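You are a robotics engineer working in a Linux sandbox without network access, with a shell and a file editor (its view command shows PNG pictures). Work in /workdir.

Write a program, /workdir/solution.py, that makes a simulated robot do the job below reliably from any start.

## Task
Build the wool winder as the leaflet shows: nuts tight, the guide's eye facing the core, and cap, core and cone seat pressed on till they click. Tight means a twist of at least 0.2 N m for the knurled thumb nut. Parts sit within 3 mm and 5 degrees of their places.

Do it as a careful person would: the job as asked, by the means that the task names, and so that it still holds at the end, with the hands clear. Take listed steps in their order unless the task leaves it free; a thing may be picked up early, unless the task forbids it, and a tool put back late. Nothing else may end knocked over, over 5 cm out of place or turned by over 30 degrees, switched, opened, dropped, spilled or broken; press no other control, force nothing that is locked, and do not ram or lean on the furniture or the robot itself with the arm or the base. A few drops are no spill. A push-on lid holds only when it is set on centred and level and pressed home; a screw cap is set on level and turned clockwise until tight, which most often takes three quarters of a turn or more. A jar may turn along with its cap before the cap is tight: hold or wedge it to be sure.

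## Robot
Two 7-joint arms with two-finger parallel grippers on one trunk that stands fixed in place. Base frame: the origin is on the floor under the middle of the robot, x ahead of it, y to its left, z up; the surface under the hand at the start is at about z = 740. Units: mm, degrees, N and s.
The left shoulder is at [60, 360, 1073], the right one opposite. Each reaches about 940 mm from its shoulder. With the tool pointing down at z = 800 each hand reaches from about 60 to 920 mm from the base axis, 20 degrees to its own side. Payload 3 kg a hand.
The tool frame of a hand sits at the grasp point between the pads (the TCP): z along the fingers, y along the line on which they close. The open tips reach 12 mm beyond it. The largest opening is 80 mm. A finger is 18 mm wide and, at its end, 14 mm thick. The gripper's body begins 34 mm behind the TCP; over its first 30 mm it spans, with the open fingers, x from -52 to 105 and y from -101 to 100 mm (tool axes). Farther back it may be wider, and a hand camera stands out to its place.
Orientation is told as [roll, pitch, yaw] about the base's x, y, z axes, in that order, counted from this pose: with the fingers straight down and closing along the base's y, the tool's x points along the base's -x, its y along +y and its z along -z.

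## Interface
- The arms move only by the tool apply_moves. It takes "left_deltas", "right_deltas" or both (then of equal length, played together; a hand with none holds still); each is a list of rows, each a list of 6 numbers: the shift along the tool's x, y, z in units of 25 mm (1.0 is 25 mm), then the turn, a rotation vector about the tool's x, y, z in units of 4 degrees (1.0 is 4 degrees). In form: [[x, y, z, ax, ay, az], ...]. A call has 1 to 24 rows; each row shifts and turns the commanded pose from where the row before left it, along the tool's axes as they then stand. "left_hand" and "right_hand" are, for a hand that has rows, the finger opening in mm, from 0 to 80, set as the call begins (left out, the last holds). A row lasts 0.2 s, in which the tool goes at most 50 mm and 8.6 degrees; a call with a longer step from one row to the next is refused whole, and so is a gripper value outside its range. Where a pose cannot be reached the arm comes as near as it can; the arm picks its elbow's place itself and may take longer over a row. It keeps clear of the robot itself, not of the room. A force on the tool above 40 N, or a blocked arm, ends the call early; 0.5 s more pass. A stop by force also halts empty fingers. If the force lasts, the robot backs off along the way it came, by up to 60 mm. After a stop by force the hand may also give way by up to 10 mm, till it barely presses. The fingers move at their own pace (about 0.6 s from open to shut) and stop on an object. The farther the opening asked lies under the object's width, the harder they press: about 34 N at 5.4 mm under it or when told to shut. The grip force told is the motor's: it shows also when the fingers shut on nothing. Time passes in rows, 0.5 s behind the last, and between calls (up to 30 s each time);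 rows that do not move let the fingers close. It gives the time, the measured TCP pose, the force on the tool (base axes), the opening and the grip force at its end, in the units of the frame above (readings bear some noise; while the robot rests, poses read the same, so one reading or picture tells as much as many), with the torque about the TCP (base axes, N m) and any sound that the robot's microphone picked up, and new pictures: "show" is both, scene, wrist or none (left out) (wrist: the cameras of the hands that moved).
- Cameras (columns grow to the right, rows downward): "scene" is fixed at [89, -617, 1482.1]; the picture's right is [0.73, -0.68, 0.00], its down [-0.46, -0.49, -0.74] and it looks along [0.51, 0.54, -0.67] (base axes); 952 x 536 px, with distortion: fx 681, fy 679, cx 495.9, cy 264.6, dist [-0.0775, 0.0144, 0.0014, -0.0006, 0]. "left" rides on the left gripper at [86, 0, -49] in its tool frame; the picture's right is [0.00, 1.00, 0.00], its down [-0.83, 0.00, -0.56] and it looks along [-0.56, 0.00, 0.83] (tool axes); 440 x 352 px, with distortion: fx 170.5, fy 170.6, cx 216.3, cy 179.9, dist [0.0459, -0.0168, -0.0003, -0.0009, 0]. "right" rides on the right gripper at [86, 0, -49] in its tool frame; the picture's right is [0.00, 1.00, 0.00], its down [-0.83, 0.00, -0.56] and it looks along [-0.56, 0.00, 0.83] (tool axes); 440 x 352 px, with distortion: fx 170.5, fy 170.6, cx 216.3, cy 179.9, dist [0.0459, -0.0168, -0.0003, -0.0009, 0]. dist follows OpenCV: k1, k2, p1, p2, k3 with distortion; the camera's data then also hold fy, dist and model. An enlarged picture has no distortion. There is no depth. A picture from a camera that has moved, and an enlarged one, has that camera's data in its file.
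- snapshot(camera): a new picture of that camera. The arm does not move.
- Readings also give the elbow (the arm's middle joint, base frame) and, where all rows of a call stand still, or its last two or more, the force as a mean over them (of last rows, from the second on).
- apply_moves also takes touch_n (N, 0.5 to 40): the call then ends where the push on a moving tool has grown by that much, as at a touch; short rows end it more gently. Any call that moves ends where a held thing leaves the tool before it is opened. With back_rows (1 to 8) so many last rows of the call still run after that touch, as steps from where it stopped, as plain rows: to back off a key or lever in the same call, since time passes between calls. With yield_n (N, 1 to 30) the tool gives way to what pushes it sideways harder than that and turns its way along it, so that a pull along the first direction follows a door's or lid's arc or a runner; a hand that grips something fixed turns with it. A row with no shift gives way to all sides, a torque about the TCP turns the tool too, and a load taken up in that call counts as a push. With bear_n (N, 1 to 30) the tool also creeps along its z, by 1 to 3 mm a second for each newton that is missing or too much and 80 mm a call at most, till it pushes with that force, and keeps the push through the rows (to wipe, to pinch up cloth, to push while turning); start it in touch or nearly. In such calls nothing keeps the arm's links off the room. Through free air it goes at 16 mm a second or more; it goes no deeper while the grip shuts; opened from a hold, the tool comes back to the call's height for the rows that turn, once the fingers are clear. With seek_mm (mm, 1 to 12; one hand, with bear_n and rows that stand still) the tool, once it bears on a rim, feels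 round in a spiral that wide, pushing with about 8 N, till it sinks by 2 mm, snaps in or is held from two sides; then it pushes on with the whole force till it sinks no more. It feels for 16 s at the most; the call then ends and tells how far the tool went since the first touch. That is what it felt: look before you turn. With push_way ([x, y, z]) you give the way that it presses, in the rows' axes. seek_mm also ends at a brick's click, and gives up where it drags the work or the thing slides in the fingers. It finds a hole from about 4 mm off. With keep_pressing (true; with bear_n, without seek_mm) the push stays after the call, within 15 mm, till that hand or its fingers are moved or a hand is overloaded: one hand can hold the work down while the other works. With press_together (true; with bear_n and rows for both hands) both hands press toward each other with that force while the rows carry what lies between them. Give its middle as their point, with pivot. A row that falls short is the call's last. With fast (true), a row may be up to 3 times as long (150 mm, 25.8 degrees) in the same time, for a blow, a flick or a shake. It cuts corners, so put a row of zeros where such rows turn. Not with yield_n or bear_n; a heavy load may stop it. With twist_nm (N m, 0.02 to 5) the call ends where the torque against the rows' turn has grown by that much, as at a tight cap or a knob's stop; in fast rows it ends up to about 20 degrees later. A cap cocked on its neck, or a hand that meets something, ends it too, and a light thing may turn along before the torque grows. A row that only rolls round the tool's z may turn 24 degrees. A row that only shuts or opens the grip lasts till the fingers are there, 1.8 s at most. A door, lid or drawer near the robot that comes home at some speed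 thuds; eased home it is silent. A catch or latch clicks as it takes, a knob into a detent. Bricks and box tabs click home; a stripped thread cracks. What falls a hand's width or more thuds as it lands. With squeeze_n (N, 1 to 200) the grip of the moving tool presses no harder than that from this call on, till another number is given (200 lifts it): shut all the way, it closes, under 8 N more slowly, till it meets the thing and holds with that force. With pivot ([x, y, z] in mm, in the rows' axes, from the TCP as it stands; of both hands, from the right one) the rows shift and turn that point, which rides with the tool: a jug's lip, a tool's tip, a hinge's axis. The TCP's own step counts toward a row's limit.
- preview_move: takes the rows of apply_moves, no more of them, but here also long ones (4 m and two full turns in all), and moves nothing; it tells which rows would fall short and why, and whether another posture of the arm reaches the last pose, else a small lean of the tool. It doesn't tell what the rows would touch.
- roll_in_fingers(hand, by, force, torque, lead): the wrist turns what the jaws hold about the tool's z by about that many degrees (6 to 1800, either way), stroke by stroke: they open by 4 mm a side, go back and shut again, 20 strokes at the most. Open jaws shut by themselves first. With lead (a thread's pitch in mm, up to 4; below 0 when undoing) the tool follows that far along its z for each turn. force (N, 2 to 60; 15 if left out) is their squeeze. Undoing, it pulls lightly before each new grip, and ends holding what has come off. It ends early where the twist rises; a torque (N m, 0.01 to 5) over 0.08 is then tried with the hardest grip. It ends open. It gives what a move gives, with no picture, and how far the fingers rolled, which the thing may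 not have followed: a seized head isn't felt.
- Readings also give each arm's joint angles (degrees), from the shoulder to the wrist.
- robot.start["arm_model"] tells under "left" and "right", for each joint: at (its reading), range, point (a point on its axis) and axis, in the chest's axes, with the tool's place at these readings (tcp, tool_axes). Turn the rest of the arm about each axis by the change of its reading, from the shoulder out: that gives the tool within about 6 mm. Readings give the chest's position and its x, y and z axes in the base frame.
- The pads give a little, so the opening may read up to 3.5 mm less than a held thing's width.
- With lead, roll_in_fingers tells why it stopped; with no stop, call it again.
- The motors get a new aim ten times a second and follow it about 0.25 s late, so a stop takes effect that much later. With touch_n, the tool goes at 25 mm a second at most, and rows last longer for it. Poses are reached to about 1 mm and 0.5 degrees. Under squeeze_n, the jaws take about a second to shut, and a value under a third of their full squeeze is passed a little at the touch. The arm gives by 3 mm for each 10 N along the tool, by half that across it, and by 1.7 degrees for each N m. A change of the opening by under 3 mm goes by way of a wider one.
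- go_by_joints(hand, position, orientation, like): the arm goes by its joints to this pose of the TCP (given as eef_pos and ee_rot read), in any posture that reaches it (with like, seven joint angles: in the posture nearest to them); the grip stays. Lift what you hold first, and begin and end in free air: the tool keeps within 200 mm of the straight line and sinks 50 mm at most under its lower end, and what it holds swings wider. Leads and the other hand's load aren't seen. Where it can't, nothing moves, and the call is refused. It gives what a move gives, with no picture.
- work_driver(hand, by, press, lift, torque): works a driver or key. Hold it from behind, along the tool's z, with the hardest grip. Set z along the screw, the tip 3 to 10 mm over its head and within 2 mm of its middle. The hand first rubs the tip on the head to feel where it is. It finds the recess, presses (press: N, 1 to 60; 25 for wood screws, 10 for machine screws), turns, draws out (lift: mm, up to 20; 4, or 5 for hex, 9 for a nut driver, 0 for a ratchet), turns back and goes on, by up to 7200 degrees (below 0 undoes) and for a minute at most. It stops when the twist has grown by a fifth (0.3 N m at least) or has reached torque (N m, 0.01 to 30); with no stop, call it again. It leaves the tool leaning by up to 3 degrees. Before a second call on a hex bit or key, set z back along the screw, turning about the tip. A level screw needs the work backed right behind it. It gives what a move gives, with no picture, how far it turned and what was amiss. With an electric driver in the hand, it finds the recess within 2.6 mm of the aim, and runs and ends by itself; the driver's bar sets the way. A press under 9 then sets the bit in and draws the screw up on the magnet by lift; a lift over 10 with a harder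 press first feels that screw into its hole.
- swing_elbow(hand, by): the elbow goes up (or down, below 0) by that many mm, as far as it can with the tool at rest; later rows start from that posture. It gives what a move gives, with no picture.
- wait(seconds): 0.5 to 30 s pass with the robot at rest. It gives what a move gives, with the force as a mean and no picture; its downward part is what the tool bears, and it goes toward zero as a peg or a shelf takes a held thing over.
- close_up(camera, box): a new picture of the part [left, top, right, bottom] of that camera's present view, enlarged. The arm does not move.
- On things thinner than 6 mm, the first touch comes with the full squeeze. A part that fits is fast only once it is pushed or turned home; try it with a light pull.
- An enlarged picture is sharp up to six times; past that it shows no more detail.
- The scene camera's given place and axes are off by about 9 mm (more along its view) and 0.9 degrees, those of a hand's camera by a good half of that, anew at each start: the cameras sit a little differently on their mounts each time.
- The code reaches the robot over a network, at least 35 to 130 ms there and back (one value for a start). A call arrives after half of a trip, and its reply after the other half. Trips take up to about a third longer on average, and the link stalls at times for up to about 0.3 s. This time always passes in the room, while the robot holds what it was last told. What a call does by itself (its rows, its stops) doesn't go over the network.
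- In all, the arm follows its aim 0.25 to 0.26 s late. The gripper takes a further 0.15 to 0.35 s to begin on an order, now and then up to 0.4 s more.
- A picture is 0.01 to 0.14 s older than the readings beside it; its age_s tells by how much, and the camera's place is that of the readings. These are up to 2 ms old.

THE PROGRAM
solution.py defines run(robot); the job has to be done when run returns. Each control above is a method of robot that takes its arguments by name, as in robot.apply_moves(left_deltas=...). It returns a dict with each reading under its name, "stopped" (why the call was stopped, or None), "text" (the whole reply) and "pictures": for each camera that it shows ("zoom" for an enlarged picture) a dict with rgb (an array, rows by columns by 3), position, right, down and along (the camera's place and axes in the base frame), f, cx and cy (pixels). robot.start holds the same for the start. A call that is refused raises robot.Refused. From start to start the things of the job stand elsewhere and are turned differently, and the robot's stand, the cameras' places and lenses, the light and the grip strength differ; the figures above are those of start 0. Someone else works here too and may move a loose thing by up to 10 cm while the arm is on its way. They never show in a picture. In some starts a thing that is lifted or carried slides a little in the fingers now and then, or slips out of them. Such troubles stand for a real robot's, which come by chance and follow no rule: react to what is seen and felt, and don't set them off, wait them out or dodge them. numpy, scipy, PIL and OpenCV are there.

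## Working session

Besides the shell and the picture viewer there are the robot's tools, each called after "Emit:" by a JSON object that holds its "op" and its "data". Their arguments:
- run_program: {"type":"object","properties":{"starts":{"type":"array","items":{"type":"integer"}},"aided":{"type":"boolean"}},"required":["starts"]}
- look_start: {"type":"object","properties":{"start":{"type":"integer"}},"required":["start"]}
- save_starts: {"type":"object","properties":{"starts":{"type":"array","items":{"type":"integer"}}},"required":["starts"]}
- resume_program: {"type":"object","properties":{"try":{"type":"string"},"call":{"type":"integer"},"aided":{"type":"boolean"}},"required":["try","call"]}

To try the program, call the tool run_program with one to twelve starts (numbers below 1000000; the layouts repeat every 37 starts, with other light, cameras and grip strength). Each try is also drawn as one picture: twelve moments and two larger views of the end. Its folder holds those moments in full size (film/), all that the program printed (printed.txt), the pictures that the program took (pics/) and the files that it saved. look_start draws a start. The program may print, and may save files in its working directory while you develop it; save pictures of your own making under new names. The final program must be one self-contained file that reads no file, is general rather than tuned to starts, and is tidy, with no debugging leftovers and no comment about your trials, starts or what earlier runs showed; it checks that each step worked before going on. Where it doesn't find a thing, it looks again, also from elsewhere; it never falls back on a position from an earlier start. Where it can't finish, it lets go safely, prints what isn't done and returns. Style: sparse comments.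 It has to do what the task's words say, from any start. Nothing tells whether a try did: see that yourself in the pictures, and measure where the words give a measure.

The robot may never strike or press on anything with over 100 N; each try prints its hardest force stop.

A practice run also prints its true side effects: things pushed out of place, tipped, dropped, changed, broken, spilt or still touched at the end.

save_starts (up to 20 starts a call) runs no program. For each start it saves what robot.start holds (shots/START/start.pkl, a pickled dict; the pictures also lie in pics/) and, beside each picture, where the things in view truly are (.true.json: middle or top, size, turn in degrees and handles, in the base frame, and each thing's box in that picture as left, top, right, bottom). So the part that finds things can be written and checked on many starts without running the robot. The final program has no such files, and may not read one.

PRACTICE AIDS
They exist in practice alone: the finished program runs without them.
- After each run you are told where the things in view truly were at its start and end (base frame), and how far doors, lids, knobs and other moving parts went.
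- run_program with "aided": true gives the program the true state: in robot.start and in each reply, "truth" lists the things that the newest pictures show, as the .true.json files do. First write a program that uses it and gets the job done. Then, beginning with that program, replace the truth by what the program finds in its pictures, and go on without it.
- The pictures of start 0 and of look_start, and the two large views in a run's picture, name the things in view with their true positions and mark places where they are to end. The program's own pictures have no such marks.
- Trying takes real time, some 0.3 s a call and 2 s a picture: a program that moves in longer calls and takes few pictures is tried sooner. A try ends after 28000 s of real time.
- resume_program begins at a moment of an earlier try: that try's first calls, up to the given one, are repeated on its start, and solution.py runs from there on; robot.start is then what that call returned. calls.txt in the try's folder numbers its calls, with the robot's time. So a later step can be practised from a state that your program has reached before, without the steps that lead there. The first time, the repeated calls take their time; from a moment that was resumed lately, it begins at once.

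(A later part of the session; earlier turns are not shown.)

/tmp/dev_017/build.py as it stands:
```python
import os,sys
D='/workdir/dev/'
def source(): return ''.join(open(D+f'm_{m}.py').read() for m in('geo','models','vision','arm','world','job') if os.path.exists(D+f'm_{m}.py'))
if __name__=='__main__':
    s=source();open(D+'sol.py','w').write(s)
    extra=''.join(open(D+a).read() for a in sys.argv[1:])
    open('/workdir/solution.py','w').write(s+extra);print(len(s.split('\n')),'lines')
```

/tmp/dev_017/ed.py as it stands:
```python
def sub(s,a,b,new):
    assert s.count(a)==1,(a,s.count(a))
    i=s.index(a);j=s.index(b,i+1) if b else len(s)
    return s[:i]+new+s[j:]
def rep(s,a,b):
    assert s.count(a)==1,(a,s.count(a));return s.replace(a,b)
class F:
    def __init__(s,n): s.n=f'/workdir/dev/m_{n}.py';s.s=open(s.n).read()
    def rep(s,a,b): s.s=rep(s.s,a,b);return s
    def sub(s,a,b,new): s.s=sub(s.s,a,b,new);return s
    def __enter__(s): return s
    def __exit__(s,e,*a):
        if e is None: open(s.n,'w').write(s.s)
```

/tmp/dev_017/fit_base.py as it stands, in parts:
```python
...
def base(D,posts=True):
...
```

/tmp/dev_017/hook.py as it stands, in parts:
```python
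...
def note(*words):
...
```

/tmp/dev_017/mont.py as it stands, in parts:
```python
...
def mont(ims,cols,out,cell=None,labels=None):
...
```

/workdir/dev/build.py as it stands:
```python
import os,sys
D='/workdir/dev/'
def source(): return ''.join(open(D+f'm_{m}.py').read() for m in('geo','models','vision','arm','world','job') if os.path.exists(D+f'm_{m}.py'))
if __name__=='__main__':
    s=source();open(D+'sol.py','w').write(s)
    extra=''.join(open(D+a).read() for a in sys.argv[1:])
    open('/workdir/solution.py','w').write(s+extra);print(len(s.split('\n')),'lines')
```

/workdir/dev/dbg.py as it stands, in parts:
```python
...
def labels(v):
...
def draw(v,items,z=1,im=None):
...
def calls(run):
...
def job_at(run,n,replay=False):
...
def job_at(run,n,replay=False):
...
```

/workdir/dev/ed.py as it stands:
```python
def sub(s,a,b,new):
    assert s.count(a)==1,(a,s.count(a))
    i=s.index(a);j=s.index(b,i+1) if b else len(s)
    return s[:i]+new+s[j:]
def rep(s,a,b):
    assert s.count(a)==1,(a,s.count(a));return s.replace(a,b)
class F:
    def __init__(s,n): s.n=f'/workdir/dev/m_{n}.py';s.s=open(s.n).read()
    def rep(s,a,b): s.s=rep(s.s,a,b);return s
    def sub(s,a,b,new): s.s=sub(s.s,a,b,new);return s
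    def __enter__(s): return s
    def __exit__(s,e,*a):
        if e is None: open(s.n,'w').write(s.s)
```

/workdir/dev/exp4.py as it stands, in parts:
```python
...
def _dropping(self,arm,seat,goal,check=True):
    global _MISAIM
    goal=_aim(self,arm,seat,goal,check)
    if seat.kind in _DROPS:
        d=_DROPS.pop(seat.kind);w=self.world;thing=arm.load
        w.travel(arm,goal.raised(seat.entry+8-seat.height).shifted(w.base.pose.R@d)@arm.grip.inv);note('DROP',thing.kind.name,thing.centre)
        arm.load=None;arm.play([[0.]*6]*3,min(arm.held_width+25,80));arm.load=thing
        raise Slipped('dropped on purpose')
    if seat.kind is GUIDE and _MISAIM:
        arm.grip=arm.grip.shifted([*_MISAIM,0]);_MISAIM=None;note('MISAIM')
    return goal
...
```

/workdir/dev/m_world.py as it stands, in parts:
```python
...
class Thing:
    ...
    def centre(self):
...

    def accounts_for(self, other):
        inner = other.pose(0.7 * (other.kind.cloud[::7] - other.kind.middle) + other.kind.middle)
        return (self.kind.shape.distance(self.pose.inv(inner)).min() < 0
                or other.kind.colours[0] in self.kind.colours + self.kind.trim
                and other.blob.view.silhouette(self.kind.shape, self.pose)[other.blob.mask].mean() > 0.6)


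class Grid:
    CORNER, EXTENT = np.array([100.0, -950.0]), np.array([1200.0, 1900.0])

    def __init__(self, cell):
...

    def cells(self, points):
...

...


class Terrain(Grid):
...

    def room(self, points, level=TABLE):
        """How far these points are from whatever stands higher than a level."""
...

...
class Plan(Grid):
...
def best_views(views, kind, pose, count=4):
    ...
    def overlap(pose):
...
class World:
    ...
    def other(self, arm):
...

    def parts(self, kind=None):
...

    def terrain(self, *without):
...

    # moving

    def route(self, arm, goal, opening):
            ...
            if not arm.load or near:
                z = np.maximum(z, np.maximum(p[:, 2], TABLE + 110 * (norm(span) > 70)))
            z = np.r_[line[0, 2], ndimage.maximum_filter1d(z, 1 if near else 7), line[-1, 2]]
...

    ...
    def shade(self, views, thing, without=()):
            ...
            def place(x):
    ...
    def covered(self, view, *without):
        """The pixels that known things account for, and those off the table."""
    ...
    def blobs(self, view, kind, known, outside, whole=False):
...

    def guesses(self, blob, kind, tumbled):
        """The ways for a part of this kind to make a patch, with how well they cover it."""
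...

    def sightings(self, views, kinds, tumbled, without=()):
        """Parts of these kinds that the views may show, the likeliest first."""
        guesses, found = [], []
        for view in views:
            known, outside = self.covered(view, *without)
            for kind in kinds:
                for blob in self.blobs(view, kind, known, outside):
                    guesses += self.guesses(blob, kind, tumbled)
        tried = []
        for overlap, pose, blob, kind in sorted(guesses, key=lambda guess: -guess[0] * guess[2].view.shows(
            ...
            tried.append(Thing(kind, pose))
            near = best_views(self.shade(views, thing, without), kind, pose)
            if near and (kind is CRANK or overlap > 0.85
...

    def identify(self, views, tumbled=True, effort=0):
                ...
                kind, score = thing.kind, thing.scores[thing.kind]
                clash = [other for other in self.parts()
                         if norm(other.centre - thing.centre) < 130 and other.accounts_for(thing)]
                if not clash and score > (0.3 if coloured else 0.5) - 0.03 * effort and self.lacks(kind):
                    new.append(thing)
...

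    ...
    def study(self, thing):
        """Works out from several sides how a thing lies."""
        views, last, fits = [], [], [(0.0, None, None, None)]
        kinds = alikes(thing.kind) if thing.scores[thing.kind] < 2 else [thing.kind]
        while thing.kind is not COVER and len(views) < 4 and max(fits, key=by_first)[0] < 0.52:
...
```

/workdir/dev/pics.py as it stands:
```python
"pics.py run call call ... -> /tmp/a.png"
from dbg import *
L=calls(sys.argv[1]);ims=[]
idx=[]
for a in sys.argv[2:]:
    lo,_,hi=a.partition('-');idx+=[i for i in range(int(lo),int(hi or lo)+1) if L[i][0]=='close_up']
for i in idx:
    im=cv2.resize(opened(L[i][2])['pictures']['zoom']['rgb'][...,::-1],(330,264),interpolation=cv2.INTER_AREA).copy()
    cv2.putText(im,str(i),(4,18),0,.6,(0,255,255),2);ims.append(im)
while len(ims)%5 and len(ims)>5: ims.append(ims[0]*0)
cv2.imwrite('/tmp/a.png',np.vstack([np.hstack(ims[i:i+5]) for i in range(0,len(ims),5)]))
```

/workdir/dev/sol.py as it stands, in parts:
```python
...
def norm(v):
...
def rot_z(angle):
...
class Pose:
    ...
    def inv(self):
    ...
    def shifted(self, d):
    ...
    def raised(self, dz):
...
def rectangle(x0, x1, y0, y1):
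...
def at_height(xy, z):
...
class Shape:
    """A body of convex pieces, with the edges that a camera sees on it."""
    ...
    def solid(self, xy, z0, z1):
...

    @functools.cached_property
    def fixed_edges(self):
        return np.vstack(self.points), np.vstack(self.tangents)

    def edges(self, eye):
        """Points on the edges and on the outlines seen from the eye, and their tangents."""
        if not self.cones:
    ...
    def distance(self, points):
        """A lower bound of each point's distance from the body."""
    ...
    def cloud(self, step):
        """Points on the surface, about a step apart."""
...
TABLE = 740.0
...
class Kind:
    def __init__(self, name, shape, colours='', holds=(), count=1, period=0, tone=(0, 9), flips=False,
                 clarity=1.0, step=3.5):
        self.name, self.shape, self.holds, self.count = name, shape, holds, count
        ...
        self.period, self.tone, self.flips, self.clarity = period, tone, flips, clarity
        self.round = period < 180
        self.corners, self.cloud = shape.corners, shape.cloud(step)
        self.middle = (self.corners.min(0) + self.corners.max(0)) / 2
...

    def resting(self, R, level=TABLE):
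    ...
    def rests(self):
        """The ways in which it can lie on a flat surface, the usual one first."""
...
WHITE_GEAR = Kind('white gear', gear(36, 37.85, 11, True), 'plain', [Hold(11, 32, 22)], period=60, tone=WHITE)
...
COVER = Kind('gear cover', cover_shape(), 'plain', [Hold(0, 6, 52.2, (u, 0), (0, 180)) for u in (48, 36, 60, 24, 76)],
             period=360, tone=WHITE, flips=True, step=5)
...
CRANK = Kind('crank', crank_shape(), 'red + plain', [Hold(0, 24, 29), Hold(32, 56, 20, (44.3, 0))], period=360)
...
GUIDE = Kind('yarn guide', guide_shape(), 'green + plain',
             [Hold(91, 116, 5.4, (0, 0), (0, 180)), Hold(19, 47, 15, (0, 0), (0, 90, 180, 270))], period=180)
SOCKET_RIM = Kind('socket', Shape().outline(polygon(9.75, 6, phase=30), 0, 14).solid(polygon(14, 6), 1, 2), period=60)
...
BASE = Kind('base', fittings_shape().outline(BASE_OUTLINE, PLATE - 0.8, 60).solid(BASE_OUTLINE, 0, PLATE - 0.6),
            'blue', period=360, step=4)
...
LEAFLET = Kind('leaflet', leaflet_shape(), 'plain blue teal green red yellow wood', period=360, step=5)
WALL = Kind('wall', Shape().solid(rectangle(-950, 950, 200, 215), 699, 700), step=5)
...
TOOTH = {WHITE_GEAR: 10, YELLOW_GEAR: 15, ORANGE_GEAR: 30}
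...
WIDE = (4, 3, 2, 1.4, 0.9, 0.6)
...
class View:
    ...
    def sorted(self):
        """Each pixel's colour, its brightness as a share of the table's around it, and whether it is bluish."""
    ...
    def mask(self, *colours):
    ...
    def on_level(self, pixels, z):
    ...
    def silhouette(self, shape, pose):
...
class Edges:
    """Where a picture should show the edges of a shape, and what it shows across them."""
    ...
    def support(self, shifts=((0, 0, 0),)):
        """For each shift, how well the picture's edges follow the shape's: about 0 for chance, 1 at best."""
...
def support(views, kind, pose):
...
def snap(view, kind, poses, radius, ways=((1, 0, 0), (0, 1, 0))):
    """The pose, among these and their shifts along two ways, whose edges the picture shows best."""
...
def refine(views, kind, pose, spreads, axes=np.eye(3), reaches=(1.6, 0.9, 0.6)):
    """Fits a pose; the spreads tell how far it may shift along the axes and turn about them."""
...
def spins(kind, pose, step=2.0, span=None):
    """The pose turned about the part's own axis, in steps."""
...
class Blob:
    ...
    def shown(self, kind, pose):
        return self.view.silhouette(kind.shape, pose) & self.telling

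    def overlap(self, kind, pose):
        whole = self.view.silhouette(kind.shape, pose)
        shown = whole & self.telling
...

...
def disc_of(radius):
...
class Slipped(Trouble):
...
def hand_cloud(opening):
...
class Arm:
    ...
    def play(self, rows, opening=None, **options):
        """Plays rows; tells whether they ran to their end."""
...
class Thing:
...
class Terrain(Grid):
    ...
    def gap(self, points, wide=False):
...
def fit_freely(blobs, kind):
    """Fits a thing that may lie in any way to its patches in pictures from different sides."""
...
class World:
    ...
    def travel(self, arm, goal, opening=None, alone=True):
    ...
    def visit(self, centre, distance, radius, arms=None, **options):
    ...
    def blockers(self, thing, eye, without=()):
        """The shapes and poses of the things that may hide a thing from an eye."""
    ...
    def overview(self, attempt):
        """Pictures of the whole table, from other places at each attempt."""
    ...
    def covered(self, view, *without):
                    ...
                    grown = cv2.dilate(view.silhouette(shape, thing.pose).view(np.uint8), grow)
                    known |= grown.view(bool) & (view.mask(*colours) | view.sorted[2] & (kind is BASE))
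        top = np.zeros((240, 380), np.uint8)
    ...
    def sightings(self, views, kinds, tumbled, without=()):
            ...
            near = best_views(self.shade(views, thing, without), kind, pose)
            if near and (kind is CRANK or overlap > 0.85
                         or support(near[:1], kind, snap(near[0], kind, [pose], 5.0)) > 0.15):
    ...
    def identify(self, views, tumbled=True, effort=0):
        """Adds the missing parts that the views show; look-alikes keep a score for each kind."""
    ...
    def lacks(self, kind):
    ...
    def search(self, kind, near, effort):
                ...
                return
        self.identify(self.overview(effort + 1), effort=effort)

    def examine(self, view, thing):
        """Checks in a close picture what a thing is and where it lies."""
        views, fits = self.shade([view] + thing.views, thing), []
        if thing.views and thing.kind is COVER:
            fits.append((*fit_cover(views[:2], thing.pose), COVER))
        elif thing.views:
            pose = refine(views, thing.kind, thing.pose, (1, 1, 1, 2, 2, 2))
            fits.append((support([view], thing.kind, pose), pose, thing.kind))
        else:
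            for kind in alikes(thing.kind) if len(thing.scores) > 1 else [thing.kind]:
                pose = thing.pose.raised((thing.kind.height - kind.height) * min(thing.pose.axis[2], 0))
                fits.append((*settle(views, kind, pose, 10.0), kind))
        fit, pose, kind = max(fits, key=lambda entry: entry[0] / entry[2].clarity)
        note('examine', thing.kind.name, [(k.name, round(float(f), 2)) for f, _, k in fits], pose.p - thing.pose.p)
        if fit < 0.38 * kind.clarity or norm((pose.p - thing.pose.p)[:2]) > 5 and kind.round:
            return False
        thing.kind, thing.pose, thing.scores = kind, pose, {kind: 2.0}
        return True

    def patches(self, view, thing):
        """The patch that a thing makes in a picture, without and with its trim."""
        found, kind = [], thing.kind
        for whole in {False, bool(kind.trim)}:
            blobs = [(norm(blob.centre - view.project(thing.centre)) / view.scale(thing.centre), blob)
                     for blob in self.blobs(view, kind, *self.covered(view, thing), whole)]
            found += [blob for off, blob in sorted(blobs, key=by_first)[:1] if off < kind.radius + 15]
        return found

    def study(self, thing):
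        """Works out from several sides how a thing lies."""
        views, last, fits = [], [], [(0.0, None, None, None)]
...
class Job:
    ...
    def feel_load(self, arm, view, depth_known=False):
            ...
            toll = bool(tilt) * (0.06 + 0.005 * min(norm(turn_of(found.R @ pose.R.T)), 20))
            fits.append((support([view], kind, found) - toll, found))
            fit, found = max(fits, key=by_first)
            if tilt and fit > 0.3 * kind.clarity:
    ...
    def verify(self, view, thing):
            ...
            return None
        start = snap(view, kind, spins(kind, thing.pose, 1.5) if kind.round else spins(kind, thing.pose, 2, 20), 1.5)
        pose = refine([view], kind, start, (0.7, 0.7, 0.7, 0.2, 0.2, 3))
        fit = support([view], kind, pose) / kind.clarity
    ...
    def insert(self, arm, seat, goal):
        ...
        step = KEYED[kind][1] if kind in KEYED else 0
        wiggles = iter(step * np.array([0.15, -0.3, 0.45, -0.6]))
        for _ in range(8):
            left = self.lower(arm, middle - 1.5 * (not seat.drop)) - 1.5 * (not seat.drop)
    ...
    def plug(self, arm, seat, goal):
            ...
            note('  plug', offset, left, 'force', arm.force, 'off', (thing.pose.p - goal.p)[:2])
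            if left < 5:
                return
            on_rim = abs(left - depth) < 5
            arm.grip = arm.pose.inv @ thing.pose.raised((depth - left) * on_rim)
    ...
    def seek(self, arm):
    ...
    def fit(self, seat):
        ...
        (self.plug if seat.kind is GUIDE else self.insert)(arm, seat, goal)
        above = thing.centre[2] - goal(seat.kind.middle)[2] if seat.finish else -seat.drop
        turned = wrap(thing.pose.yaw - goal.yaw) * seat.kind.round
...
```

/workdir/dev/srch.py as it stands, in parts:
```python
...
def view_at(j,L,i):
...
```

```bash
cd /workdir/dev; export OMP_NUM_THREADS=1 OPENBLAS_NUM_THREADS=1; cp -r /workdir/dev/m_*.py /tmp/ ; mkdir -p bak025; cp m_*.py bak025/; cat > /tmp/e.py <<'E'
import sys;sys.path.insert(0,'/workdir/dev')
from ed import F
with F('job') as f:
    f.rep("""        fits = []
        for tilt, radius in ((0, 0.8), (24, 9.0), (72, 16.0)):""","""        fits, expected = [], len(Edges(view, kind.shape, pose).points) + 1
        for tilt, radius in ((0, 0.8), (24, 9.0), (72, 16.0)):""")
    f.rep("""            fits.append((support([view], kind, found) - toll, found))
""","""            shown = min(1.2 * len(Edges(view, kind.shape, found).points) / expected, 1)
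            fits.append((support([view], kind, found) * shown ** 0.5 - toll, found))
""")
    f.rep("""        start = snap(view, kind, spins(kind, thing.pose, 1.5) if kind.round else spins(kind, thing.pose, 2, 20), 1.5)
""","""        span = TOOTH[kind] - 1 if kind is WHITE_GEAR else kind.period if kind.round else 18  # its hexagon is too faint
        start = snap(view, kind, spins(kind, thing.pose, 1.5, span), 1.5)
""")
    f.rep("step * np.array([0.15, -0.3, 0.45, -0.6]))\n        for _ in range(8):","step * np.array([1, -2, 3, -4, 5]) / 6)\n        for _ in range(9):")
    f.rep("""            if left < 5:
                return
""","""            if left < 5 and norm((thing.pose.p - goal.p)[:2]) < 6:
                return
""")
    f.rep("""        above = thing.centre[2] - goal(seat.kind.middle)[2] if seat.finish""","""        for _ in range(3 * (seat.kind is COVER)):  # one end may hang on its stud's shoulder
            self.seek(arm)
            note('  settled', thing.centre[2] - goal(COVER.middle)[2], arm.text.split('\\n')[0][:150])
            if thing.centre[2] - goal(COVER.middle)[2] < 1:
                break
        above = thing.centre[2] - goal(seat.kind.middle)[2] if seat.finish""")
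with F('world') as f:
    f.rep("TABLE + 110 * (norm(span) > 70)","TABLE + 145 * (norm(span) > 70)")
    f.rep("""    def room(self, points""","""    @functools.cached_property
    def broad(self):
        \"\"\"The heights without pins and other thin things.\"\"\"
        return cv2.morphologyEx(cv2.morphologyEx(self.near, cv2.MORPH_CLOSE, disc_of(2)), cv2.MORPH_OPEN, disc_of(6))

    def room(self, points""")
    f.sub("    def guesses(self, blob, kind, tumbled):","    def sightings(",'''    def levels(self, blob, terrain):
        """The heights on which a patch's part may lie: the plain one, and that of something high behind it."""
        plain = self.level(blob.view.on_level(blob.centre, TABLE + 20))
        ray = np.array([blob.view.on_level(blob.centre, TABLE + z) for z in range(120, 20, -3)])
        tops = terrain.broad[terrain.cells(ray)]
        return [plain] + [top for top in tops[ray[:, 2] < tops + 10][:1] if top > plain + 8]

    @staticmethod
    def guesses(blob, kind, tumbled, level):
        """The ways for a part of this kind to make a patch, with how well they cover it."""
        options = []
        for R in kind.rests if tumbled or kind is CRANK else kind.rests[:1]:
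            yaws = [0] if kind.round and abs(R[2, 2]) > 0.99 else range(0, 360, 24)
            poses = [blob.place(kind, Pose(R=rot_z(yaw)) @ kind.resting(R, level)) for yaw in yaws]
            options.append(max(((blob.overlap(kind, pose), pose) for pose in poses), key=by_first))
        options.sort(key=lambda option: -option[0])
        return [(overlap, pose, blob, kind) for overlap, pose in options[:3] if overlap > 0.75 * options[0][0]]

''')
    f.rep("""    def sightings(self, views, kinds, tumbled, without=()):""","""    def sightings(self, views, kinds, tumbled):""")
    f.rep("""        guesses, found = [], []
        for view in views:
            known, outside = self.covered(view, *without)
            for kind in kinds:
                for blob in self.blobs(view, kind, known, outside):
                    guesses += self.guesses(blob, kind, tumbled)
""","""        terrain, guesses, found = self.tops(), [], []
        for view in views:
            known, outside = self.covered(view)
            for kind in kinds:
                for blob in self.blobs(view, kind, known, outside):
                    for level in self.levels(blob, terrain)[:1 + tumbled]:
                        guesses += self.guesses(blob, kind, tumbled, level)
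""")
    f.rep("best_views(self.shade(views, thing, without), kind, pose)","best_views(self.shade(views, thing), kind, pose)")
    f.rep("""    # moving
""","""    def tops(self):
        \"\"\"What a part may come to lie on.\"\"\"
        return self.terrain(*self.parts(LEAFLET), *self.parts(WALL))

    # moving
""")
    f.rep("""                clash = [other for other in self.parts()
                         if norm(other.centre - thing.centre) < 130 and other.accounts_for(thing)]
""","""                clash = [other for other in self.parts()
                         if norm(other.centre - thing.centre) < 130 and other.accounts_for(thing)]
""")
    f.sub("    def accounts_for(self, other):","class Grid:",'''    def overlaps(self, other):
        inner = other.pose(0.7 * (other.kind.cloud[::7] - other.kind.middle) + other.kind.middle)
        return self.kind.shape.distance(self.pose.inv(inner)).min() < 0

    def accounts_for(self, other):
        colour = other.kind.colours[0]
        return (self.overlaps(other) and (colour == 'plain' or not self.seat)
                or colour in self.kind.colours + self.kind.trim
                and other.blob.view.silhouette(self.kind.shape, self.pose)[other.blob.mask].mean() > 0.6)


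''')
E
python /tmp/e.py; python build.py hook.py; python srch.py 024_start76 308 311 337; grep -n "without" m_world.py | cut -c1-150
```

```text
2327 lines
['crank']
1 crank [773.39 137.3  755.38] [ 0.1  -0.67 -0.73] 0.39 overlap 0.73 []
1 crank [772.26 140.08 755.38] [-0.61 -0.27 -0.75] 0.35 overlap 0.67 []
0.4 s
2 crank [773.39 137.3  755.38] [ 0.1  -0.67 -0.73] 0.39 overlap 0.73 []
2 crank [772.26 140.08 755.38] [-0.61 -0.27 -0.75] 0.35 overlap 0.67 []
0.3 s
57:        """The heights without pins and other thin things."""
237:    def terrain(self, *without):
239:        return Terrain([thing for thing in self.things if thing not in held and thing not in without])
314:    def blockers(self, thing, eye, without=()):
316:        others = [other for other in self.things if other.kind.colours and other is not thing and other not in without]
322:    def shade(self, views, thing, without=()):
324:            view.blockers = [view.hand] + self.blockers(thing, view.pose.p, without)
419:    def covered(self, view, *without):
424:            if kind.colours and thing not in without and view.shows(thing.corners, -150):
456:        """Whether a thing's height and lean go without saying."""
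574:        """The patch that a thing makes in a picture, without and with its trim."""
```

```bash
cd /workdir/dev; export OMP_NUM_THREADS=1 OPENBLAS_NUM_THREADS=1; cat > /tmp/e.py <<'E'
import sys;sys.path.insert(0,'/workdir/dev')
from ed import F
with F('world') as f:
    f.sub("    def levels(self, blob, terrain):","    @staticmethod\n    def guesses",'''    def levels(self, blob, terrain):
        """The heights on which a patch's part may lie: the plain one, then those of things close behind it."""
        levels = [self.level(blob.view.on_level(blob.centre, TABLE + 20))]
        ray = np.array([blob.view.on_level(blob.centre, TABLE + z) for z in range(20, 130, 3)])
        tops = terrain.broad[terrain.cells(ray)]
        for top in np.sort(tops[abs(ray[:, 2] - tops - 20) < 20]):
            levels += [top] * int(top > levels[-1] + 8)
        return levels

''')
    f.rep("self.levels(blob, terrain)[:1 + tumbled]","self.levels(blob, terrain)[:3 if tumbled else 1]")
    f.rep("def blockers(self, thing, eye, without=()):","def blockers(self, thing, eye, without=()):")
E
python /tmp/e.py; python build.py hook.py; python srch.py 024_start76 308 311 337 339 341;  python - <<'E'
from dbg import *
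L=calls('024_start76')
print([t for i in range(308,345) for t in L[i][2].get('truth') or [] if 'crank' in t['name']][-1])
E
```

```text
2329 lines
['crank']
{'name': 'red crank', 'centre': [663.0, 179.0, 826.0], 'size': [69.0, 30.0, 58.0], 'yaw': 61.0, 'tilt': 16, 'foot_top_z': [788.0, 864.0]}Traceback (most recent call last):
  File "/workdir/dev/srch.py", line 11, in <module>
    V=[view_at(j,L,int(i)) for i in sys.argv[3:]]
       ~~~~~~~^^^^^^^^^^^^
  File "/workdir/dev/srch.py", line 4, in view_at
    a=j.world.arms[L[i][1]['camera']=='right'];m=i
                   ~~~~~~~^^^^^^^^^^
KeyError: 'camera'
```

```bash
cd /workdir/dev; export OMP_NUM_THREADS=1 OPENBLAS_NUM_THREADS=1; python srch.py 024_start76 308 311 323 ; python - <<'E'
from dbg import *
from srch import view_at
L=calls('024_start76');j=job_at('024_start76',308);w=j.world
v=view_at(j,L,311);known,out=w.covered(v);T=w.tops()
for b in w.blobs(v,CRANK,known,out):
    print(b.centre,b.area,w.levels(b,T),[[(round(o,2),p(CRANK.middle)) for o,p,_,_ in w.guesses(b,CRANK,True,l)] for l in w.levels(b,T)])
im=labels(v);im[known]//=3
cv2.imwrite('/tmp/a.png',cv2.resize(np.hstack([v.rgb[...,::-1],im]),None,fx=1.5,fy=1.5))
E
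```

```text
['crank']
1 crank [688.11 168.98 795.11] [-1.  -0.1 -0. ] 0.6 overlap 0.79 []
1 crank [673.9  177.06 798.13] [-0.23 -0.63 -0.74] 0.44 overlap 0.74 []
1 crank [744.72 150.42 766.52] [-0.61 -0.28 -0.74] 0.44 overlap 0.77 []
1 crank [689.31 175.94 795.11] [-0.35  0.94 -0.  ] 0.44 overlap 0.67 []
1 crank [747.56 139.99 766.53] [ 0.15 -0.66 -0.74] 0.43 overlap 0.75 []
1 crank [773.39 137.3  755.38] [ 0.1  -0.67 -0.73] 0.39 overlap 0.73 []
1 crank [772.26 140.08 755.38] [-0.61 -0.27 -0.75] 0.35 overlap 0.67 []
0.9 s
2 crank [688.74 168.58 795.09] [-1.   -0.07 -0.  ] 0.58 overlap 0.80 []
2 crank [673.1  191.58 830.96] [-0.43 -0.88  0.19] 0.58 overlap 0.81 []
2 crank [664.62 190.76 815.94] [-0.44 -0.88  0.19] 0.54 overlap 0.90 []
2 crank [663.79 183.16 785.19] [-0.55 -0.82  0.17] 0.51 overlap 0.76 []
2 crank [674.06 176.8  798.13] [-0.23 -0.63 -0.74] 0.43 overlap 0.74 []
2 crank [753.26 145.25 766.52] [ 0.04 -0.67 -0.74] 0.43 overlap 0.83 []
2 crank [666.13 186.58 797.77] [-0.45 -0.36 -0.82] 0.41 overlap 0.69 []
1.6 s
[195.47 256.97] 1898 [740.0, np.float32(751.1417), np.float32(782.73975)] [[(np.float64(0.73), array([775.14, 132.44, 755.38])), (np.float64(0.71), array([774.03, 133.38, 755.02])), (np.float64(0.68), array([771.04, 135.35, 755.38]))], [(np.float64(0.82), array([749.9 , 144.31, 766.53])), (np.float64(0.8), array([749.23, 145.71, 766.17])), (np.float64(0.77), array([746.49, 147.91, 766.53]))], [(np.float64(0.84), array([692.08, 171.37, 795.11])), (np.float64(0.73), array([679.27, 178.87, 798.12])), (np.float64(0.69), array([689.23, 173.39, 795.11]))]]
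```

View /tmp/a.png

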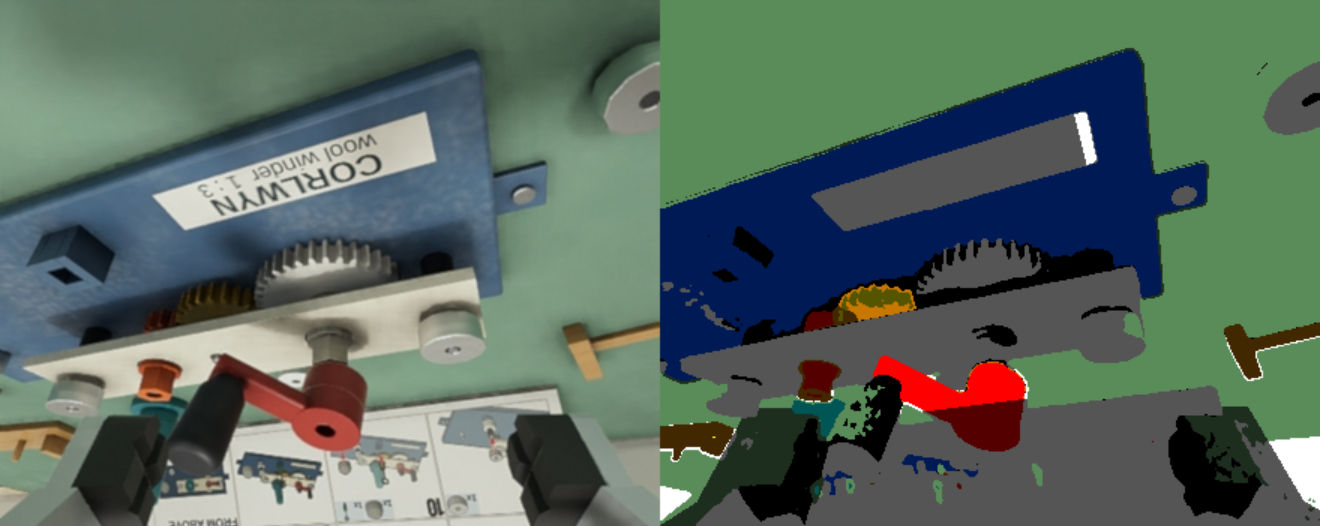

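```bash
cd /workdir/dev; export OMP_NUM_THREADS=1 OPENBLAS_NUM_THREADS=1; cat > /tmp/e.py <<'E'
import sys;sys.path.insert(0,'/workdir/dev')
from ed import F
with F('world') as f:
    f.rep("""        self.identify(self.overview(effort + 1), effort=effort)
""","""        self.identify(self.overview(effort + 1), effort=effort)
        for u in (-30, 60, 150) if effort % 2 and not kind.period and kind.colours == ['plain'] else ():
            if self.lacks(kind):
                self.comb(kind, self.base.pose([u, -25, 35]))

    def comb(self, kind, centre):
        \"\"\"Looks by edges alone for a part on the winder, where its colour may not set it off.\"\"\"
        terrain, views, options = self.tops(), [], []
        for _ in range(2):
            views.append(self.visit(centre, 200, 85, seen_from=views))
        tile = np.indices((30, 30)).reshape(2, -1).T - 15
        turns = [rot_z(a) @ R for R in kind.rests for a in range(0, 360, 10) if not (a and abs(R[2, 2]) > 0.99)]
        for offset in itertools.product((-30, 0, 30), (-45, -15, 15, 45)):
            spots = centre + at_height(tile + offset, 0) @ self.base.pose.R.T
            spots[:, 2] = terrain.broad[terrain.cells(spots)]
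            middle = np.median(spots, 0)
            for pose in (kind.resting(R, 0) for R in turns):
                pose = pose.shifted(middle - pose(kind.middle) * [1, 1, 0])
                scores = sum(Edges(view, kind.shape, pose).support(spots - middle) for view in views)
                options.append((scores.max(), pose.shifted(spots[scores.argmax()] - middle)))
        fits = []
        for _, pose in sorted(options, key=by_first)[-25:]:
            thing = Thing(kind, pose)
            if not any(other.overlaps(thing) for other in self.parts() + [self.base]):
                pose = refine(self.shade(views, thing), kind, pose, (1, 1, 1, 2, 2, 5))
                fits.append((min(support([view], kind, pose) for view in views), pose))
        fit, pose = max(fits, key=by_first, default=(0, None))
        note('comb', kind.name, fit, pose and pose(kind.middle), pose and pose.axis)
        if fit > 0.4 * kind.clarity:
            self.things.append(Thing(kind, pose))
            self.things[-1].views = views
""")
E
python /tmp/e.py; python build.py hook.py; python pics.py 024_start39 621-650; cat vs.py | head -30
```

```text
2359 lines
from tstudy import *
ims=[]
for i in map(int,sys.argv[1:]):
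    kind,c,V,blobs=setup(S[i]);fit,pose=fit_freely(blobs,kind);print(i,fit,pose(kind.middle),c,pose.axis,[(V.index(b.view),b.area,round(b.overlap(kind,pose),2)) for b in blobs])
    for v in V:
        ims.append(draw(v,[(kind.shape,pose)]))
        im=labels(v)//3
        for b in blobs:
            if b.view is v: im[b.mask]+=80
        ims.append(im)
mont(ims,4,'/tmp/a.png',(480,384))
```

View /tmp/a.png

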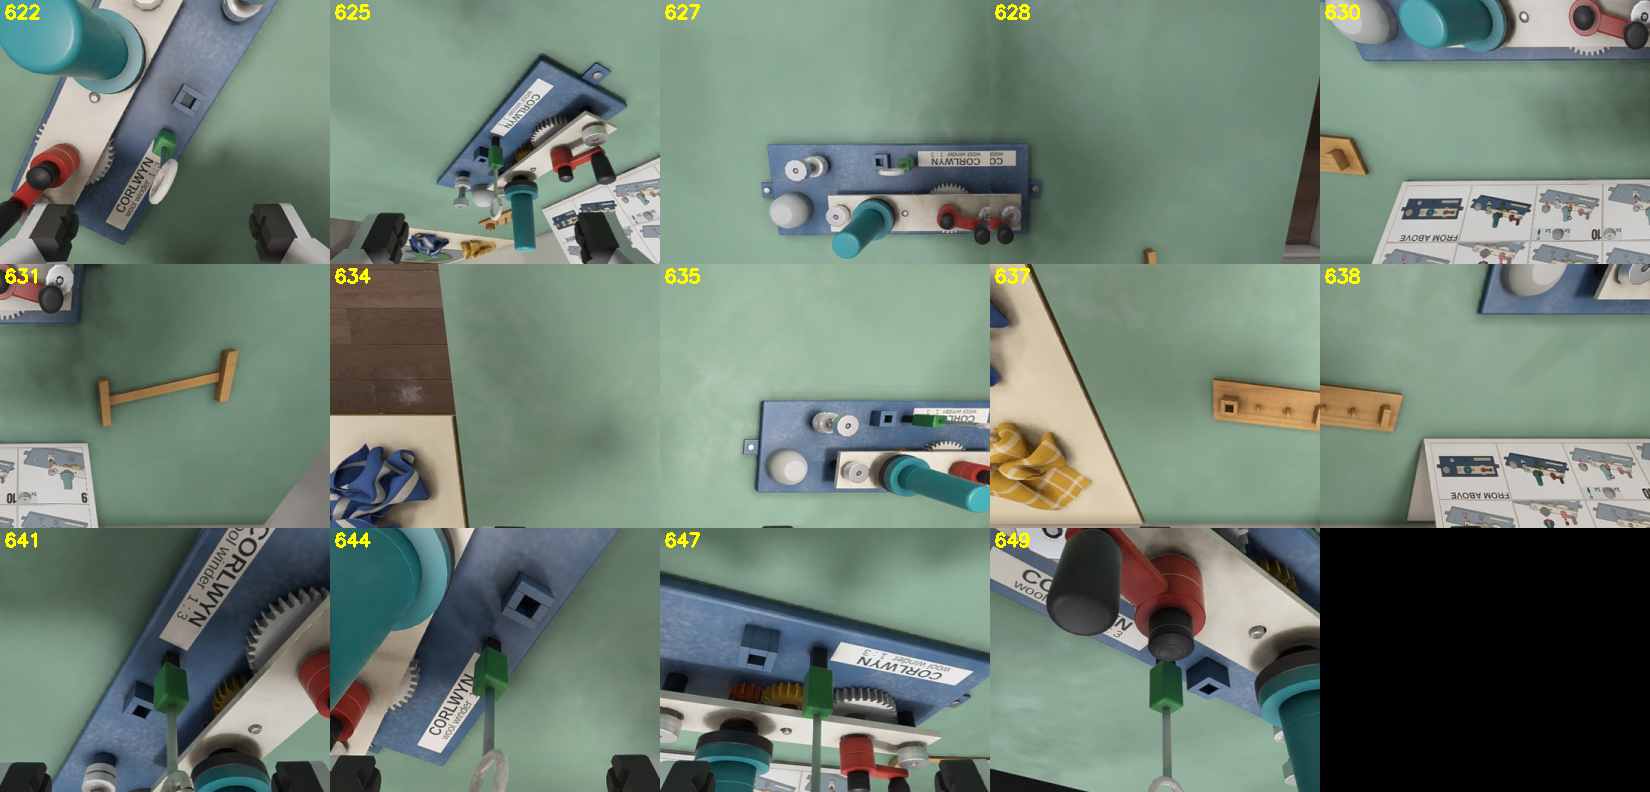

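```bash
cd /workdir/dev; export OMP_NUM_THREADS=1 OPENBLAS_NUM_THREADS=1; cat tstudy.py | head -40; cat > /tmp/t.py <<'E'
import sys;sys.path.insert(0,'/workdir/dev')
from dbg import *
from srch import view_at
L=calls('024_start39');j=job_at('024_start39',620);w=j.world
w.things=[t for t in w.things if t.kind is not GUIDE]
for a in w.arms:a.load=None
V=[view_at(j,L,i) for i in (622,625)]
for vs in (V[:1],V):
  for t in w.sightings(vs,[GUIDE],True)[:4]: print(len(vs),t.centre,t.pose.axis,t.scores[GUIDE])
T=[t for t in L[622][2]['truth'] if 'guide' in t['name']][0];print(T)
true=Pose([603,144,752],rot_z(T['yaw']));th=Thing(GUIDE,true);w.things.append(th)
V=[view_at(j,L,i) for i in (641,644,647,649)];w.shade(V,th)
true=max((refine(V,GUIDE,true@Pose(R=rot_z(a)),(2,2,2,2,2,10),reaches=WIDE) for a in (0,90)),key=lambda p:support(V,GUIDE,p));th.pose=true
print(true.p,true.axis,[round(support([v],GUIDE,true),2) for v in V])
B=[w.patches(v,th) for v in V];ims=[]
for v,bs in zip(V,B):
    print([(b.area,round(b.overlap(GUIDE,true),2)) for b in bs]);im=labels(v)//3
    for b in bs: im[b.mask]+=80
    ims+=[draw(v,[(GUIDE.shape,true)]),im]
for a,b in zip(B,B[1:]):
    f,p=fit_freely(a+b,GUIDE);print(f,p(GUIDE.middle),p.axis)
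mont(ims,4,'/tmp/a.png',(400,320))
E
python /tmp/t.py
```

```text
from dbg import *
import sol
from dbg import _restore
S=pickle.load(open('studies.pkl','rb'));robot=Still('023_start51')
def setup(x):
    j=Job(robot);_restore(j,x['state']);w=j.world;t=x['truth'];kind=NAMES[t['name']];c=np.array(t['centre'])
    for a in w.arms:a.load=None
    w.things=[o for o in w.things if not(o.kind in PARTS and not o.seat and (norm(o.centre-c)<(45 if kind is CRANK else 15) or o.kind is kind and kind.count==1)) and not(o.kind is kind and kind.count==1)]
    V=[]
    for side,r,p in x['reads']:
        a=w.arms[side=='right'];a.read(r);V.append(View({**p,'rgb':cv2.imdecode(p['rgb'],1)},a.camera,(fingers(round(a.width)),a.pose)))
    thing=Thing(kind,Pose(c-kind.middle));w.things.append(thing);blobs=[]
    for view in V:
        for whole in {False,bool(kind.trim)}:
            patches = [(norm(blob.centre - view.project(thing.centre)) / view.scale(thing.centre), blob) for blob in w.blobs(view, kind, *w.covered(view, thing), whole)]
            blobs += [blob for off, blob in sorted(patches, key=by_first)[:1] if off < kind.radius + 15]
    w.shade(V,thing);return kind,c,V,blobs
if __name__=='__main__':
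  for i,x in enumerate(S):
    if len(sys.argv)>1 and not any(a==str(i) or a in x["truth"]["name"] for a in sys.argv[1:]):continue
    kind,c,V,blobs=setup(x)
    if len({b.view for b in blobs})<2: print(i,x['run'],x['n'],kind.name,'no blobs');continue
    t0=time.process_time();fit,pose=fit_freely(blobs,kind);tilt=angle_between(pose.axis,UP);e=norm(pose(kind.middle)-c)
    dt=min(abs(tilt-x['truth']['tilt']),abs(180-tilt-x['truth']['tilt']) if kind.flips else 999)
    print(i,x['run'],x['n'],kind.name,'tilt',x['truth']['tilt'],'fit %.2f err %.1f dtilt %.0f  %.1fs'%(fit/kind.clarity,e,dt,time.process_time()-t0),'BAD' if e>4.5 or dt>8 or fit<.4*kind.clarity else '',flush=True)
{'name': 'yarn guide', 'centre': [603.0, 144.0, 811.0], 'size': [29.0, 16.0, 117.0], 'yaw': 90.0, 'tilt': 0, 'foot_top_z': [752.0, 869.0]}
[602.46 143.84 751.97] [-0.  0.  1.] [np.float32(0.61), np.float32(0.59), np.float32(0.72), np.float32(0.77)]
[(np.int64(1301), np.float64(0.4)), (np.int64(164), np.float64(0.03))]
[(np.int64(1547), np.float64(0.4)), (np.int64(1888), np.float64(0.34))]
[(np.int64(1018), np.float64(0.34)), (np.int64(1018), np.float64(0.32))]
[(np.int64(1977), np.float64(0.54)), (np.int64(202), np.float64(0.05))]
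0.13901377 [615.94 117.38 816.12] [ 0.3  -0.58  0.75]
0.24922973 [645.16 162.43 771.89] [ 0.89  0.38 -0.27]
0.21846345 [626.57 152.84 776.03] [ 0.85  0.29 -0.45]
```

View /tmp/a.png

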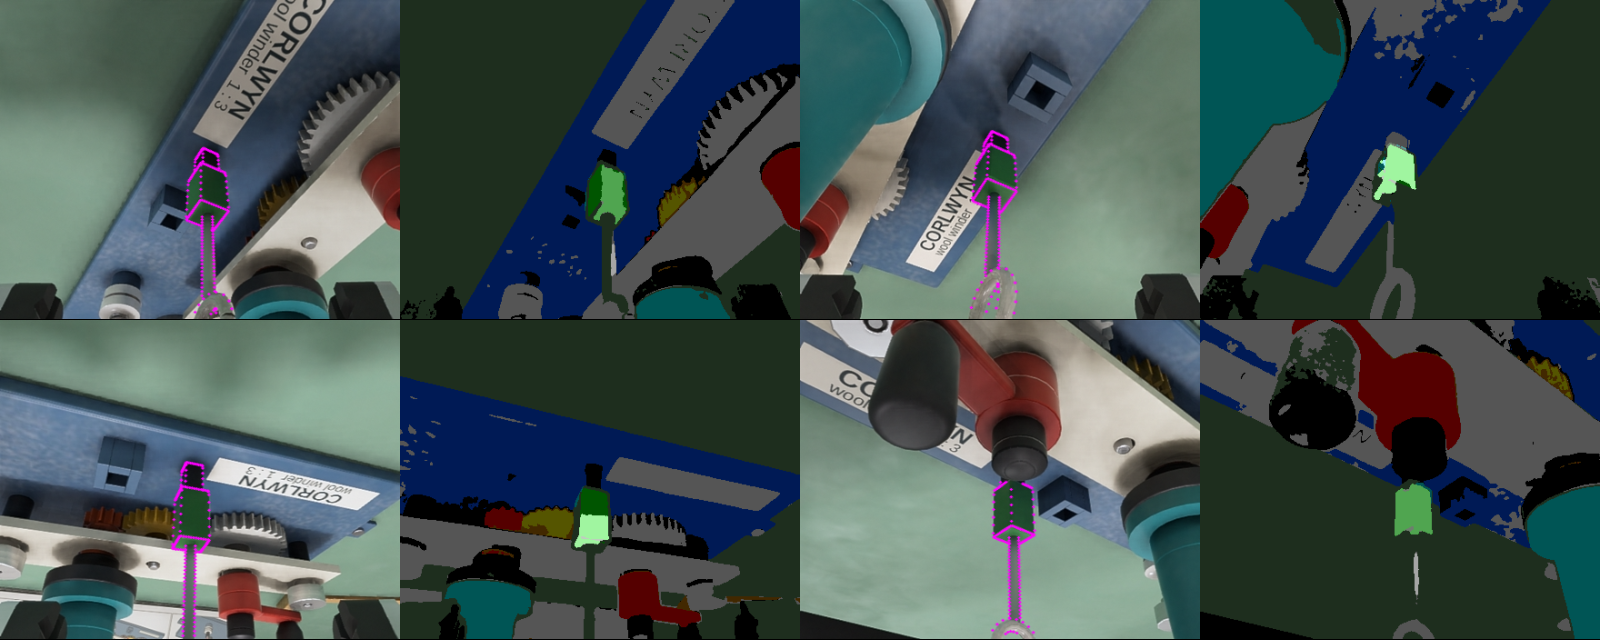

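```bash
cd /workdir/dev; export OMP_NUM_THREADS=1 OPENBLAS_NUM_THREADS=1; python tstudy.py guide > /tmp/before.txt; cat > /tmp/e.py <<'E'
import sys;sys.path.insert(0,'/workdir/dev')
from ed import F
with F('models') as f:
    f.rep("clarity=1.0, step=3.5):","clarity=1.0, step=3.5, patch=None):")
    f.rep("        self.round = period < 180\n","        self.round, self.patch = period < 180, patch or shape\n")
    f.rep("""(0, 90, 180, 270))], period=180)""","""(0, 90, 180, 270))], period=180,
             patch=Shape().solid(rectangle(-7.45, 7.45, -7.45, 7.45), 18.7, 47.3))""")
with F('vision') as f:
    f.rep("return self.view.silhouette(kind.shape, pose) & self.telling","return self.view.silhouette(kind.patch, pose) & self.telling")
    f.rep("whole = self.view.silhouette(kind.shape, pose)","whole = self.view.silhouette(kind.patch, pose)")
with F('world') as f:
    f.rep("view.mask(*colours) | view.sorted[2] & (kind is BASE))","view.mask(*colours) | view.sorted[2] & view.mask('plain') & (kind is BASE))")
    f.rep("for whole in {False, bool(kind.trim)}:","for whole in {False, kind is CRANK}:")
    f.rep("if near and (kind is CRANK or overlap > 0.85","if near and (kind.trim or overlap > 0.85")
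    f.rep("found += [blob for off, blob in sorted(blobs, key=by_first)[:1] if off < kind.radius + 15]","found += [blob for off, blob in sorted(blobs, key=by_first)[:1] if off < kind.radius + 15]")
E
python /tmp/e.py; sed -i 's/{False,bool(kind.trim)}/{False,kind is CRANK}/' tstudy.py; python build.py hook.py;  python tstudy.py guide > /tmp/after.txt; paste -d'|' <(cut -c1-90 /tmp/before.txt) <(sed -E 's/.*fit/fit/' /tmp/after.txt); python /tmp/t.py
```

```text
2360 lines
36 018_start5 734 yarn guide tilt 86 fit 0.61 err 1.4 dtilt 1  8.3s |fit 0.59 err 0.8 dtilt 0  4.6s 
37 018_start5 741 yarn guide tilt 86 fit 0.60 err 0.3 dtilt 0  9.8s |fit 0.61 err 1.4 dtilt 1  4.6s 
78 023_start40 639 yarn guide tilt 96 fit 0.67 err 1.3 dtilt 0  9.5s |fit 0.69 err 1.8 dtilt 0  4.9s 
79 023_start40 668 yarn guide tilt 96 fit 0.42 err 5.2 dtilt 5  9.2s BAD|fit 0.66 err 1.3 dtilt 0  4.6s 
80 023_start40 690 yarn guide tilt 96 fit 0.64 err 2.1 dtilt 0  9.4s |fit 0.59 err 3.8 dtilt 3  4.4s 
81 023_start40 713 yarn guide tilt 96 fit 0.58 err 1.0 dtilt 2  9.8s |fit 0.58 err 3.5 dtilt 4  4.7s 
98 023_start52 651 yarn guide tilt 86 fit 0.31 err 9.5 dtilt 6  10.2s BAD|98 023_start52 651 yarn guide no blobs
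99 023_start52 745 yarn guide tilt 86 fit 0.68 err 1.8 dtilt 0  12.0s |fit 0.65 err 1.8 dtilt 0  4.6s 
100 023_start52 769 yarn guide tilt 86 fit 0.60 err 1.5 dtilt 0  9.1s |fit 0.58 err 1.5 dtilt 0  4.5s 
101 023_start52 793 yarn guide tilt 86 fit 0.63 err 1.6 dtilt 0  10.6s |fit 0.63 err 1.6 dtilt 0  4.6s 
2 [639.87  94.86 762.15] [ 0.63 -0.78  0.07] 0.4421939007586164
2 [603.48 124.99 758.56] [-0.54  0.84 -0.07] 0.2550486449426387
{'name': 'yarn guide', 'centre': [603.0, 144.0, 811.0], 'size': [29.0, 16.0, 117.0], 'yaw': 90.0, 'tilt': 0, 'foot_top_z': [752.0, 869.0]}
[602.46 143.84 751.97] [-0.  0.  1.] [np.float32(0.61), np.float32(0.59), np.float32(0.72), np.float32(0.77)]
[(np.int64(2063), np.float64(0.76))]
[(np.int64(1633), np.float64(0.59))]
[(np.int64(1817), np.float64(0.69))]
[(np.int64(1977), np.float64(0.7))]
0.62358445 [602.29 143.74 809.9 ] [-0.  0.  1.]
0.66624105 [602.25 143.81 810.31] [-0.01  0.    1.  ]
0.7446682 [602.03 143.8  810.68] [-0.01 -0.    1.  ]
```

```bash
cd /workdir/dev; export OMP_NUM_THREADS=1 OPENBLAS_NUM_THREADS=1; cat > /tmp/t2.py <<'E'
import sys;sys.path.insert(0,'/workdir/dev')
from dbg import *
from srch import view_at
L=calls('024_start39');j=job_at('024_start39',620);w=j.world
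w.things=[t for t in w.things if t.kind is not GUIDE]
for a in w.arms:a.load=None
print([R[2] for R in GUIDE.rests],GUIDE.mass);T=w.tops();ims=[]
for i in (622,625,627,635):
  v=view_at(j,L,i);known,out=w.covered(v);im=labels(v);im[known]//=3;ims.append(im)
  for b in w.blobs(v,GUIDE,known,out):
    print(i,b.centre,b.area,w.levels(b,T))
    for l in w.levels(b,T):print('   ',[(round(float(o),2),p(GUIDE.middle),p.axis) for o,p,_,_ in w.guesses(b,GUIDE,True,l)])
mont(ims,4,'/tmp/a.png',(400,320))
E
python /tmp/t2.py
```

```text
[array([0., 0., 1.]), array([1.  , 0.  , 0.07]), array([-1.  ,  0.  ,  0.07]), array([-0.76,  0.65, -0.  ]), array([-0.76, -0.65, -0.  ]), array([ 0.76,  0.65, -0.  ]), array([ 0.76, -0.65, -0.  ]), array([-0.  ,  1.  , -0.08]), array([ 0.  , -1.  , -0.08])] [-0.    0.   38.56]
622 [223.24 184.95] 75 [752.0]
    [(0.13, array([603.9 , 133.24, 810.39]), array([0., 0., 1.])), (0.13, array([586.96, 153.65, 762.15]), array([-0.67,  0.74,  0.07])), (0.13, array([588.35, 154.38, 758.56]), array([-0.59,  0.81, -0.08]))]
625 [219.93 208.87] 382 [752.0]
    [(0.86, array([608.41, 127.29, 758.56]), array([-0.59,  0.81, -0.08])), (0.84, array([612.76, 130.18, 758.56]), array([-0.41,  0.91, -0.08])), (0.82, array([638.44,  90.2 , 762.15]), array([ 0.67, -0.74,  0.07]))]
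635 [357.46 207.91] 492 [752.0]
    [(0.79, array([601.58, 143.3 , 762.15]), array([-0.1 , -0.99,  0.07])), (0.72, array([603.98, 143.5 , 758.56]), array([ 0.  , -1.  , -0.08])), (0.72, array([604.13, 187.7 , 758.56]), array([ 0.  ,  1.  , -0.08]))]
```

```bash
cd /workdir/dev; export OMP_NUM_THREADS=1 OPENBLAS_NUM_THREADS=1; cat > /tmp/e.py <<'E'
import sys;sys.path.insert(0,'/workdir/dev')
from ed import F
with F('world') as f:
    f.rep("""        options.sort(key=lambda option: -option[0])
        return [(overlap, pose, blob, kind) for overlap, pose in options[:3] if overlap > 0.75 * options[0][0]]
""","""        options = options[:1] + sorted(options[1:], key=by_first)[-3:]
        top = max(options, key=by_first)[0]
        return [(overlap, pose, blob, kind) for overlap, pose in options if overlap > 0.75 * top]
""")
E
python /tmp/e.py; python build.py hook.py; python /tmp/t.py | head -5
cat > exp5.py <<'E'
import os
_start=int(os.getcwd().split('start')[-1])
_rng=np.random.default_rng(_start)
_PLAN={0:{3:(-70+55+30,-20),6:(85,0),9:(-66,0),10:(125-97+0,0),12:(-160,65),14:(-186,-8)},
       1:{4:(-136,-15),7:(-121,0),8:(20,-45),11:(-60,-60),13:(-40,10),15:(-60,65),17:(-30,5)},
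       2:{1:(-45,-10),6:(25,0),8:(35,0),10:(33,0),12:(-20,-10),15:(-156,65),16:(-40,-40)}}[_start%3]
_aim=Job.aim
def _dropping(self,arm,seat,goal,check=True):
    goal=_aim(self,arm,seat,goal,check)
    i=self.seats.index(seat)
    if i in _PLAN:
        d=np.r_[np.array(_PLAN.pop(i))+_rng.normal(0,3,2),0];w=self.world;thing=arm.load
        pose=goal.shifted(w.base.pose.R@d);tool=pose@arm.grip.inv
        tool=tool.raised(14-w.terrain().gap(tool(np.r_[hand_cloud(arm.width+25),arm.grip(thing.kind.cloud)])))
        w.travel(arm,tool);note('DROP',thing.kind.name,thing.centre,w.base.pose.inv(thing.centre))
        arm.load=None;arm.play([[0.]*6]*3,min(arm.held_width+25,80));arm.load=thing
        raise Slipped('dropped on purpose')
    return goal
Job.aim=_dropping
E
python build.py hook.py exp5.py
```

```text
2361 lines
2 [591.73 156.76 810.41] [-0.  0.  1.] 0.4514671892737165
2 [639.87  94.86 762.15] [ 0.63 -0.78  0.07] 0.4421939007586164
2 [603.48 124.99 758.56] [-0.54  0.84 -0.07] 0.2550486449426387
{'name': 'yarn guide', 'centre': [603.0, 144.0, 811.0], 'size': [29.0, 16.0, 117.0], 'yaw': 90.0, 'tilt': 0, 'foot_top_z': [752.0, 869.0]}
[602.46 143.84 751.97] [-0.  0.  1.] [np.float32(0.61), np.float32(0.59), np.float32(0.72), np.float32(0.77)]
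2361 lines
```

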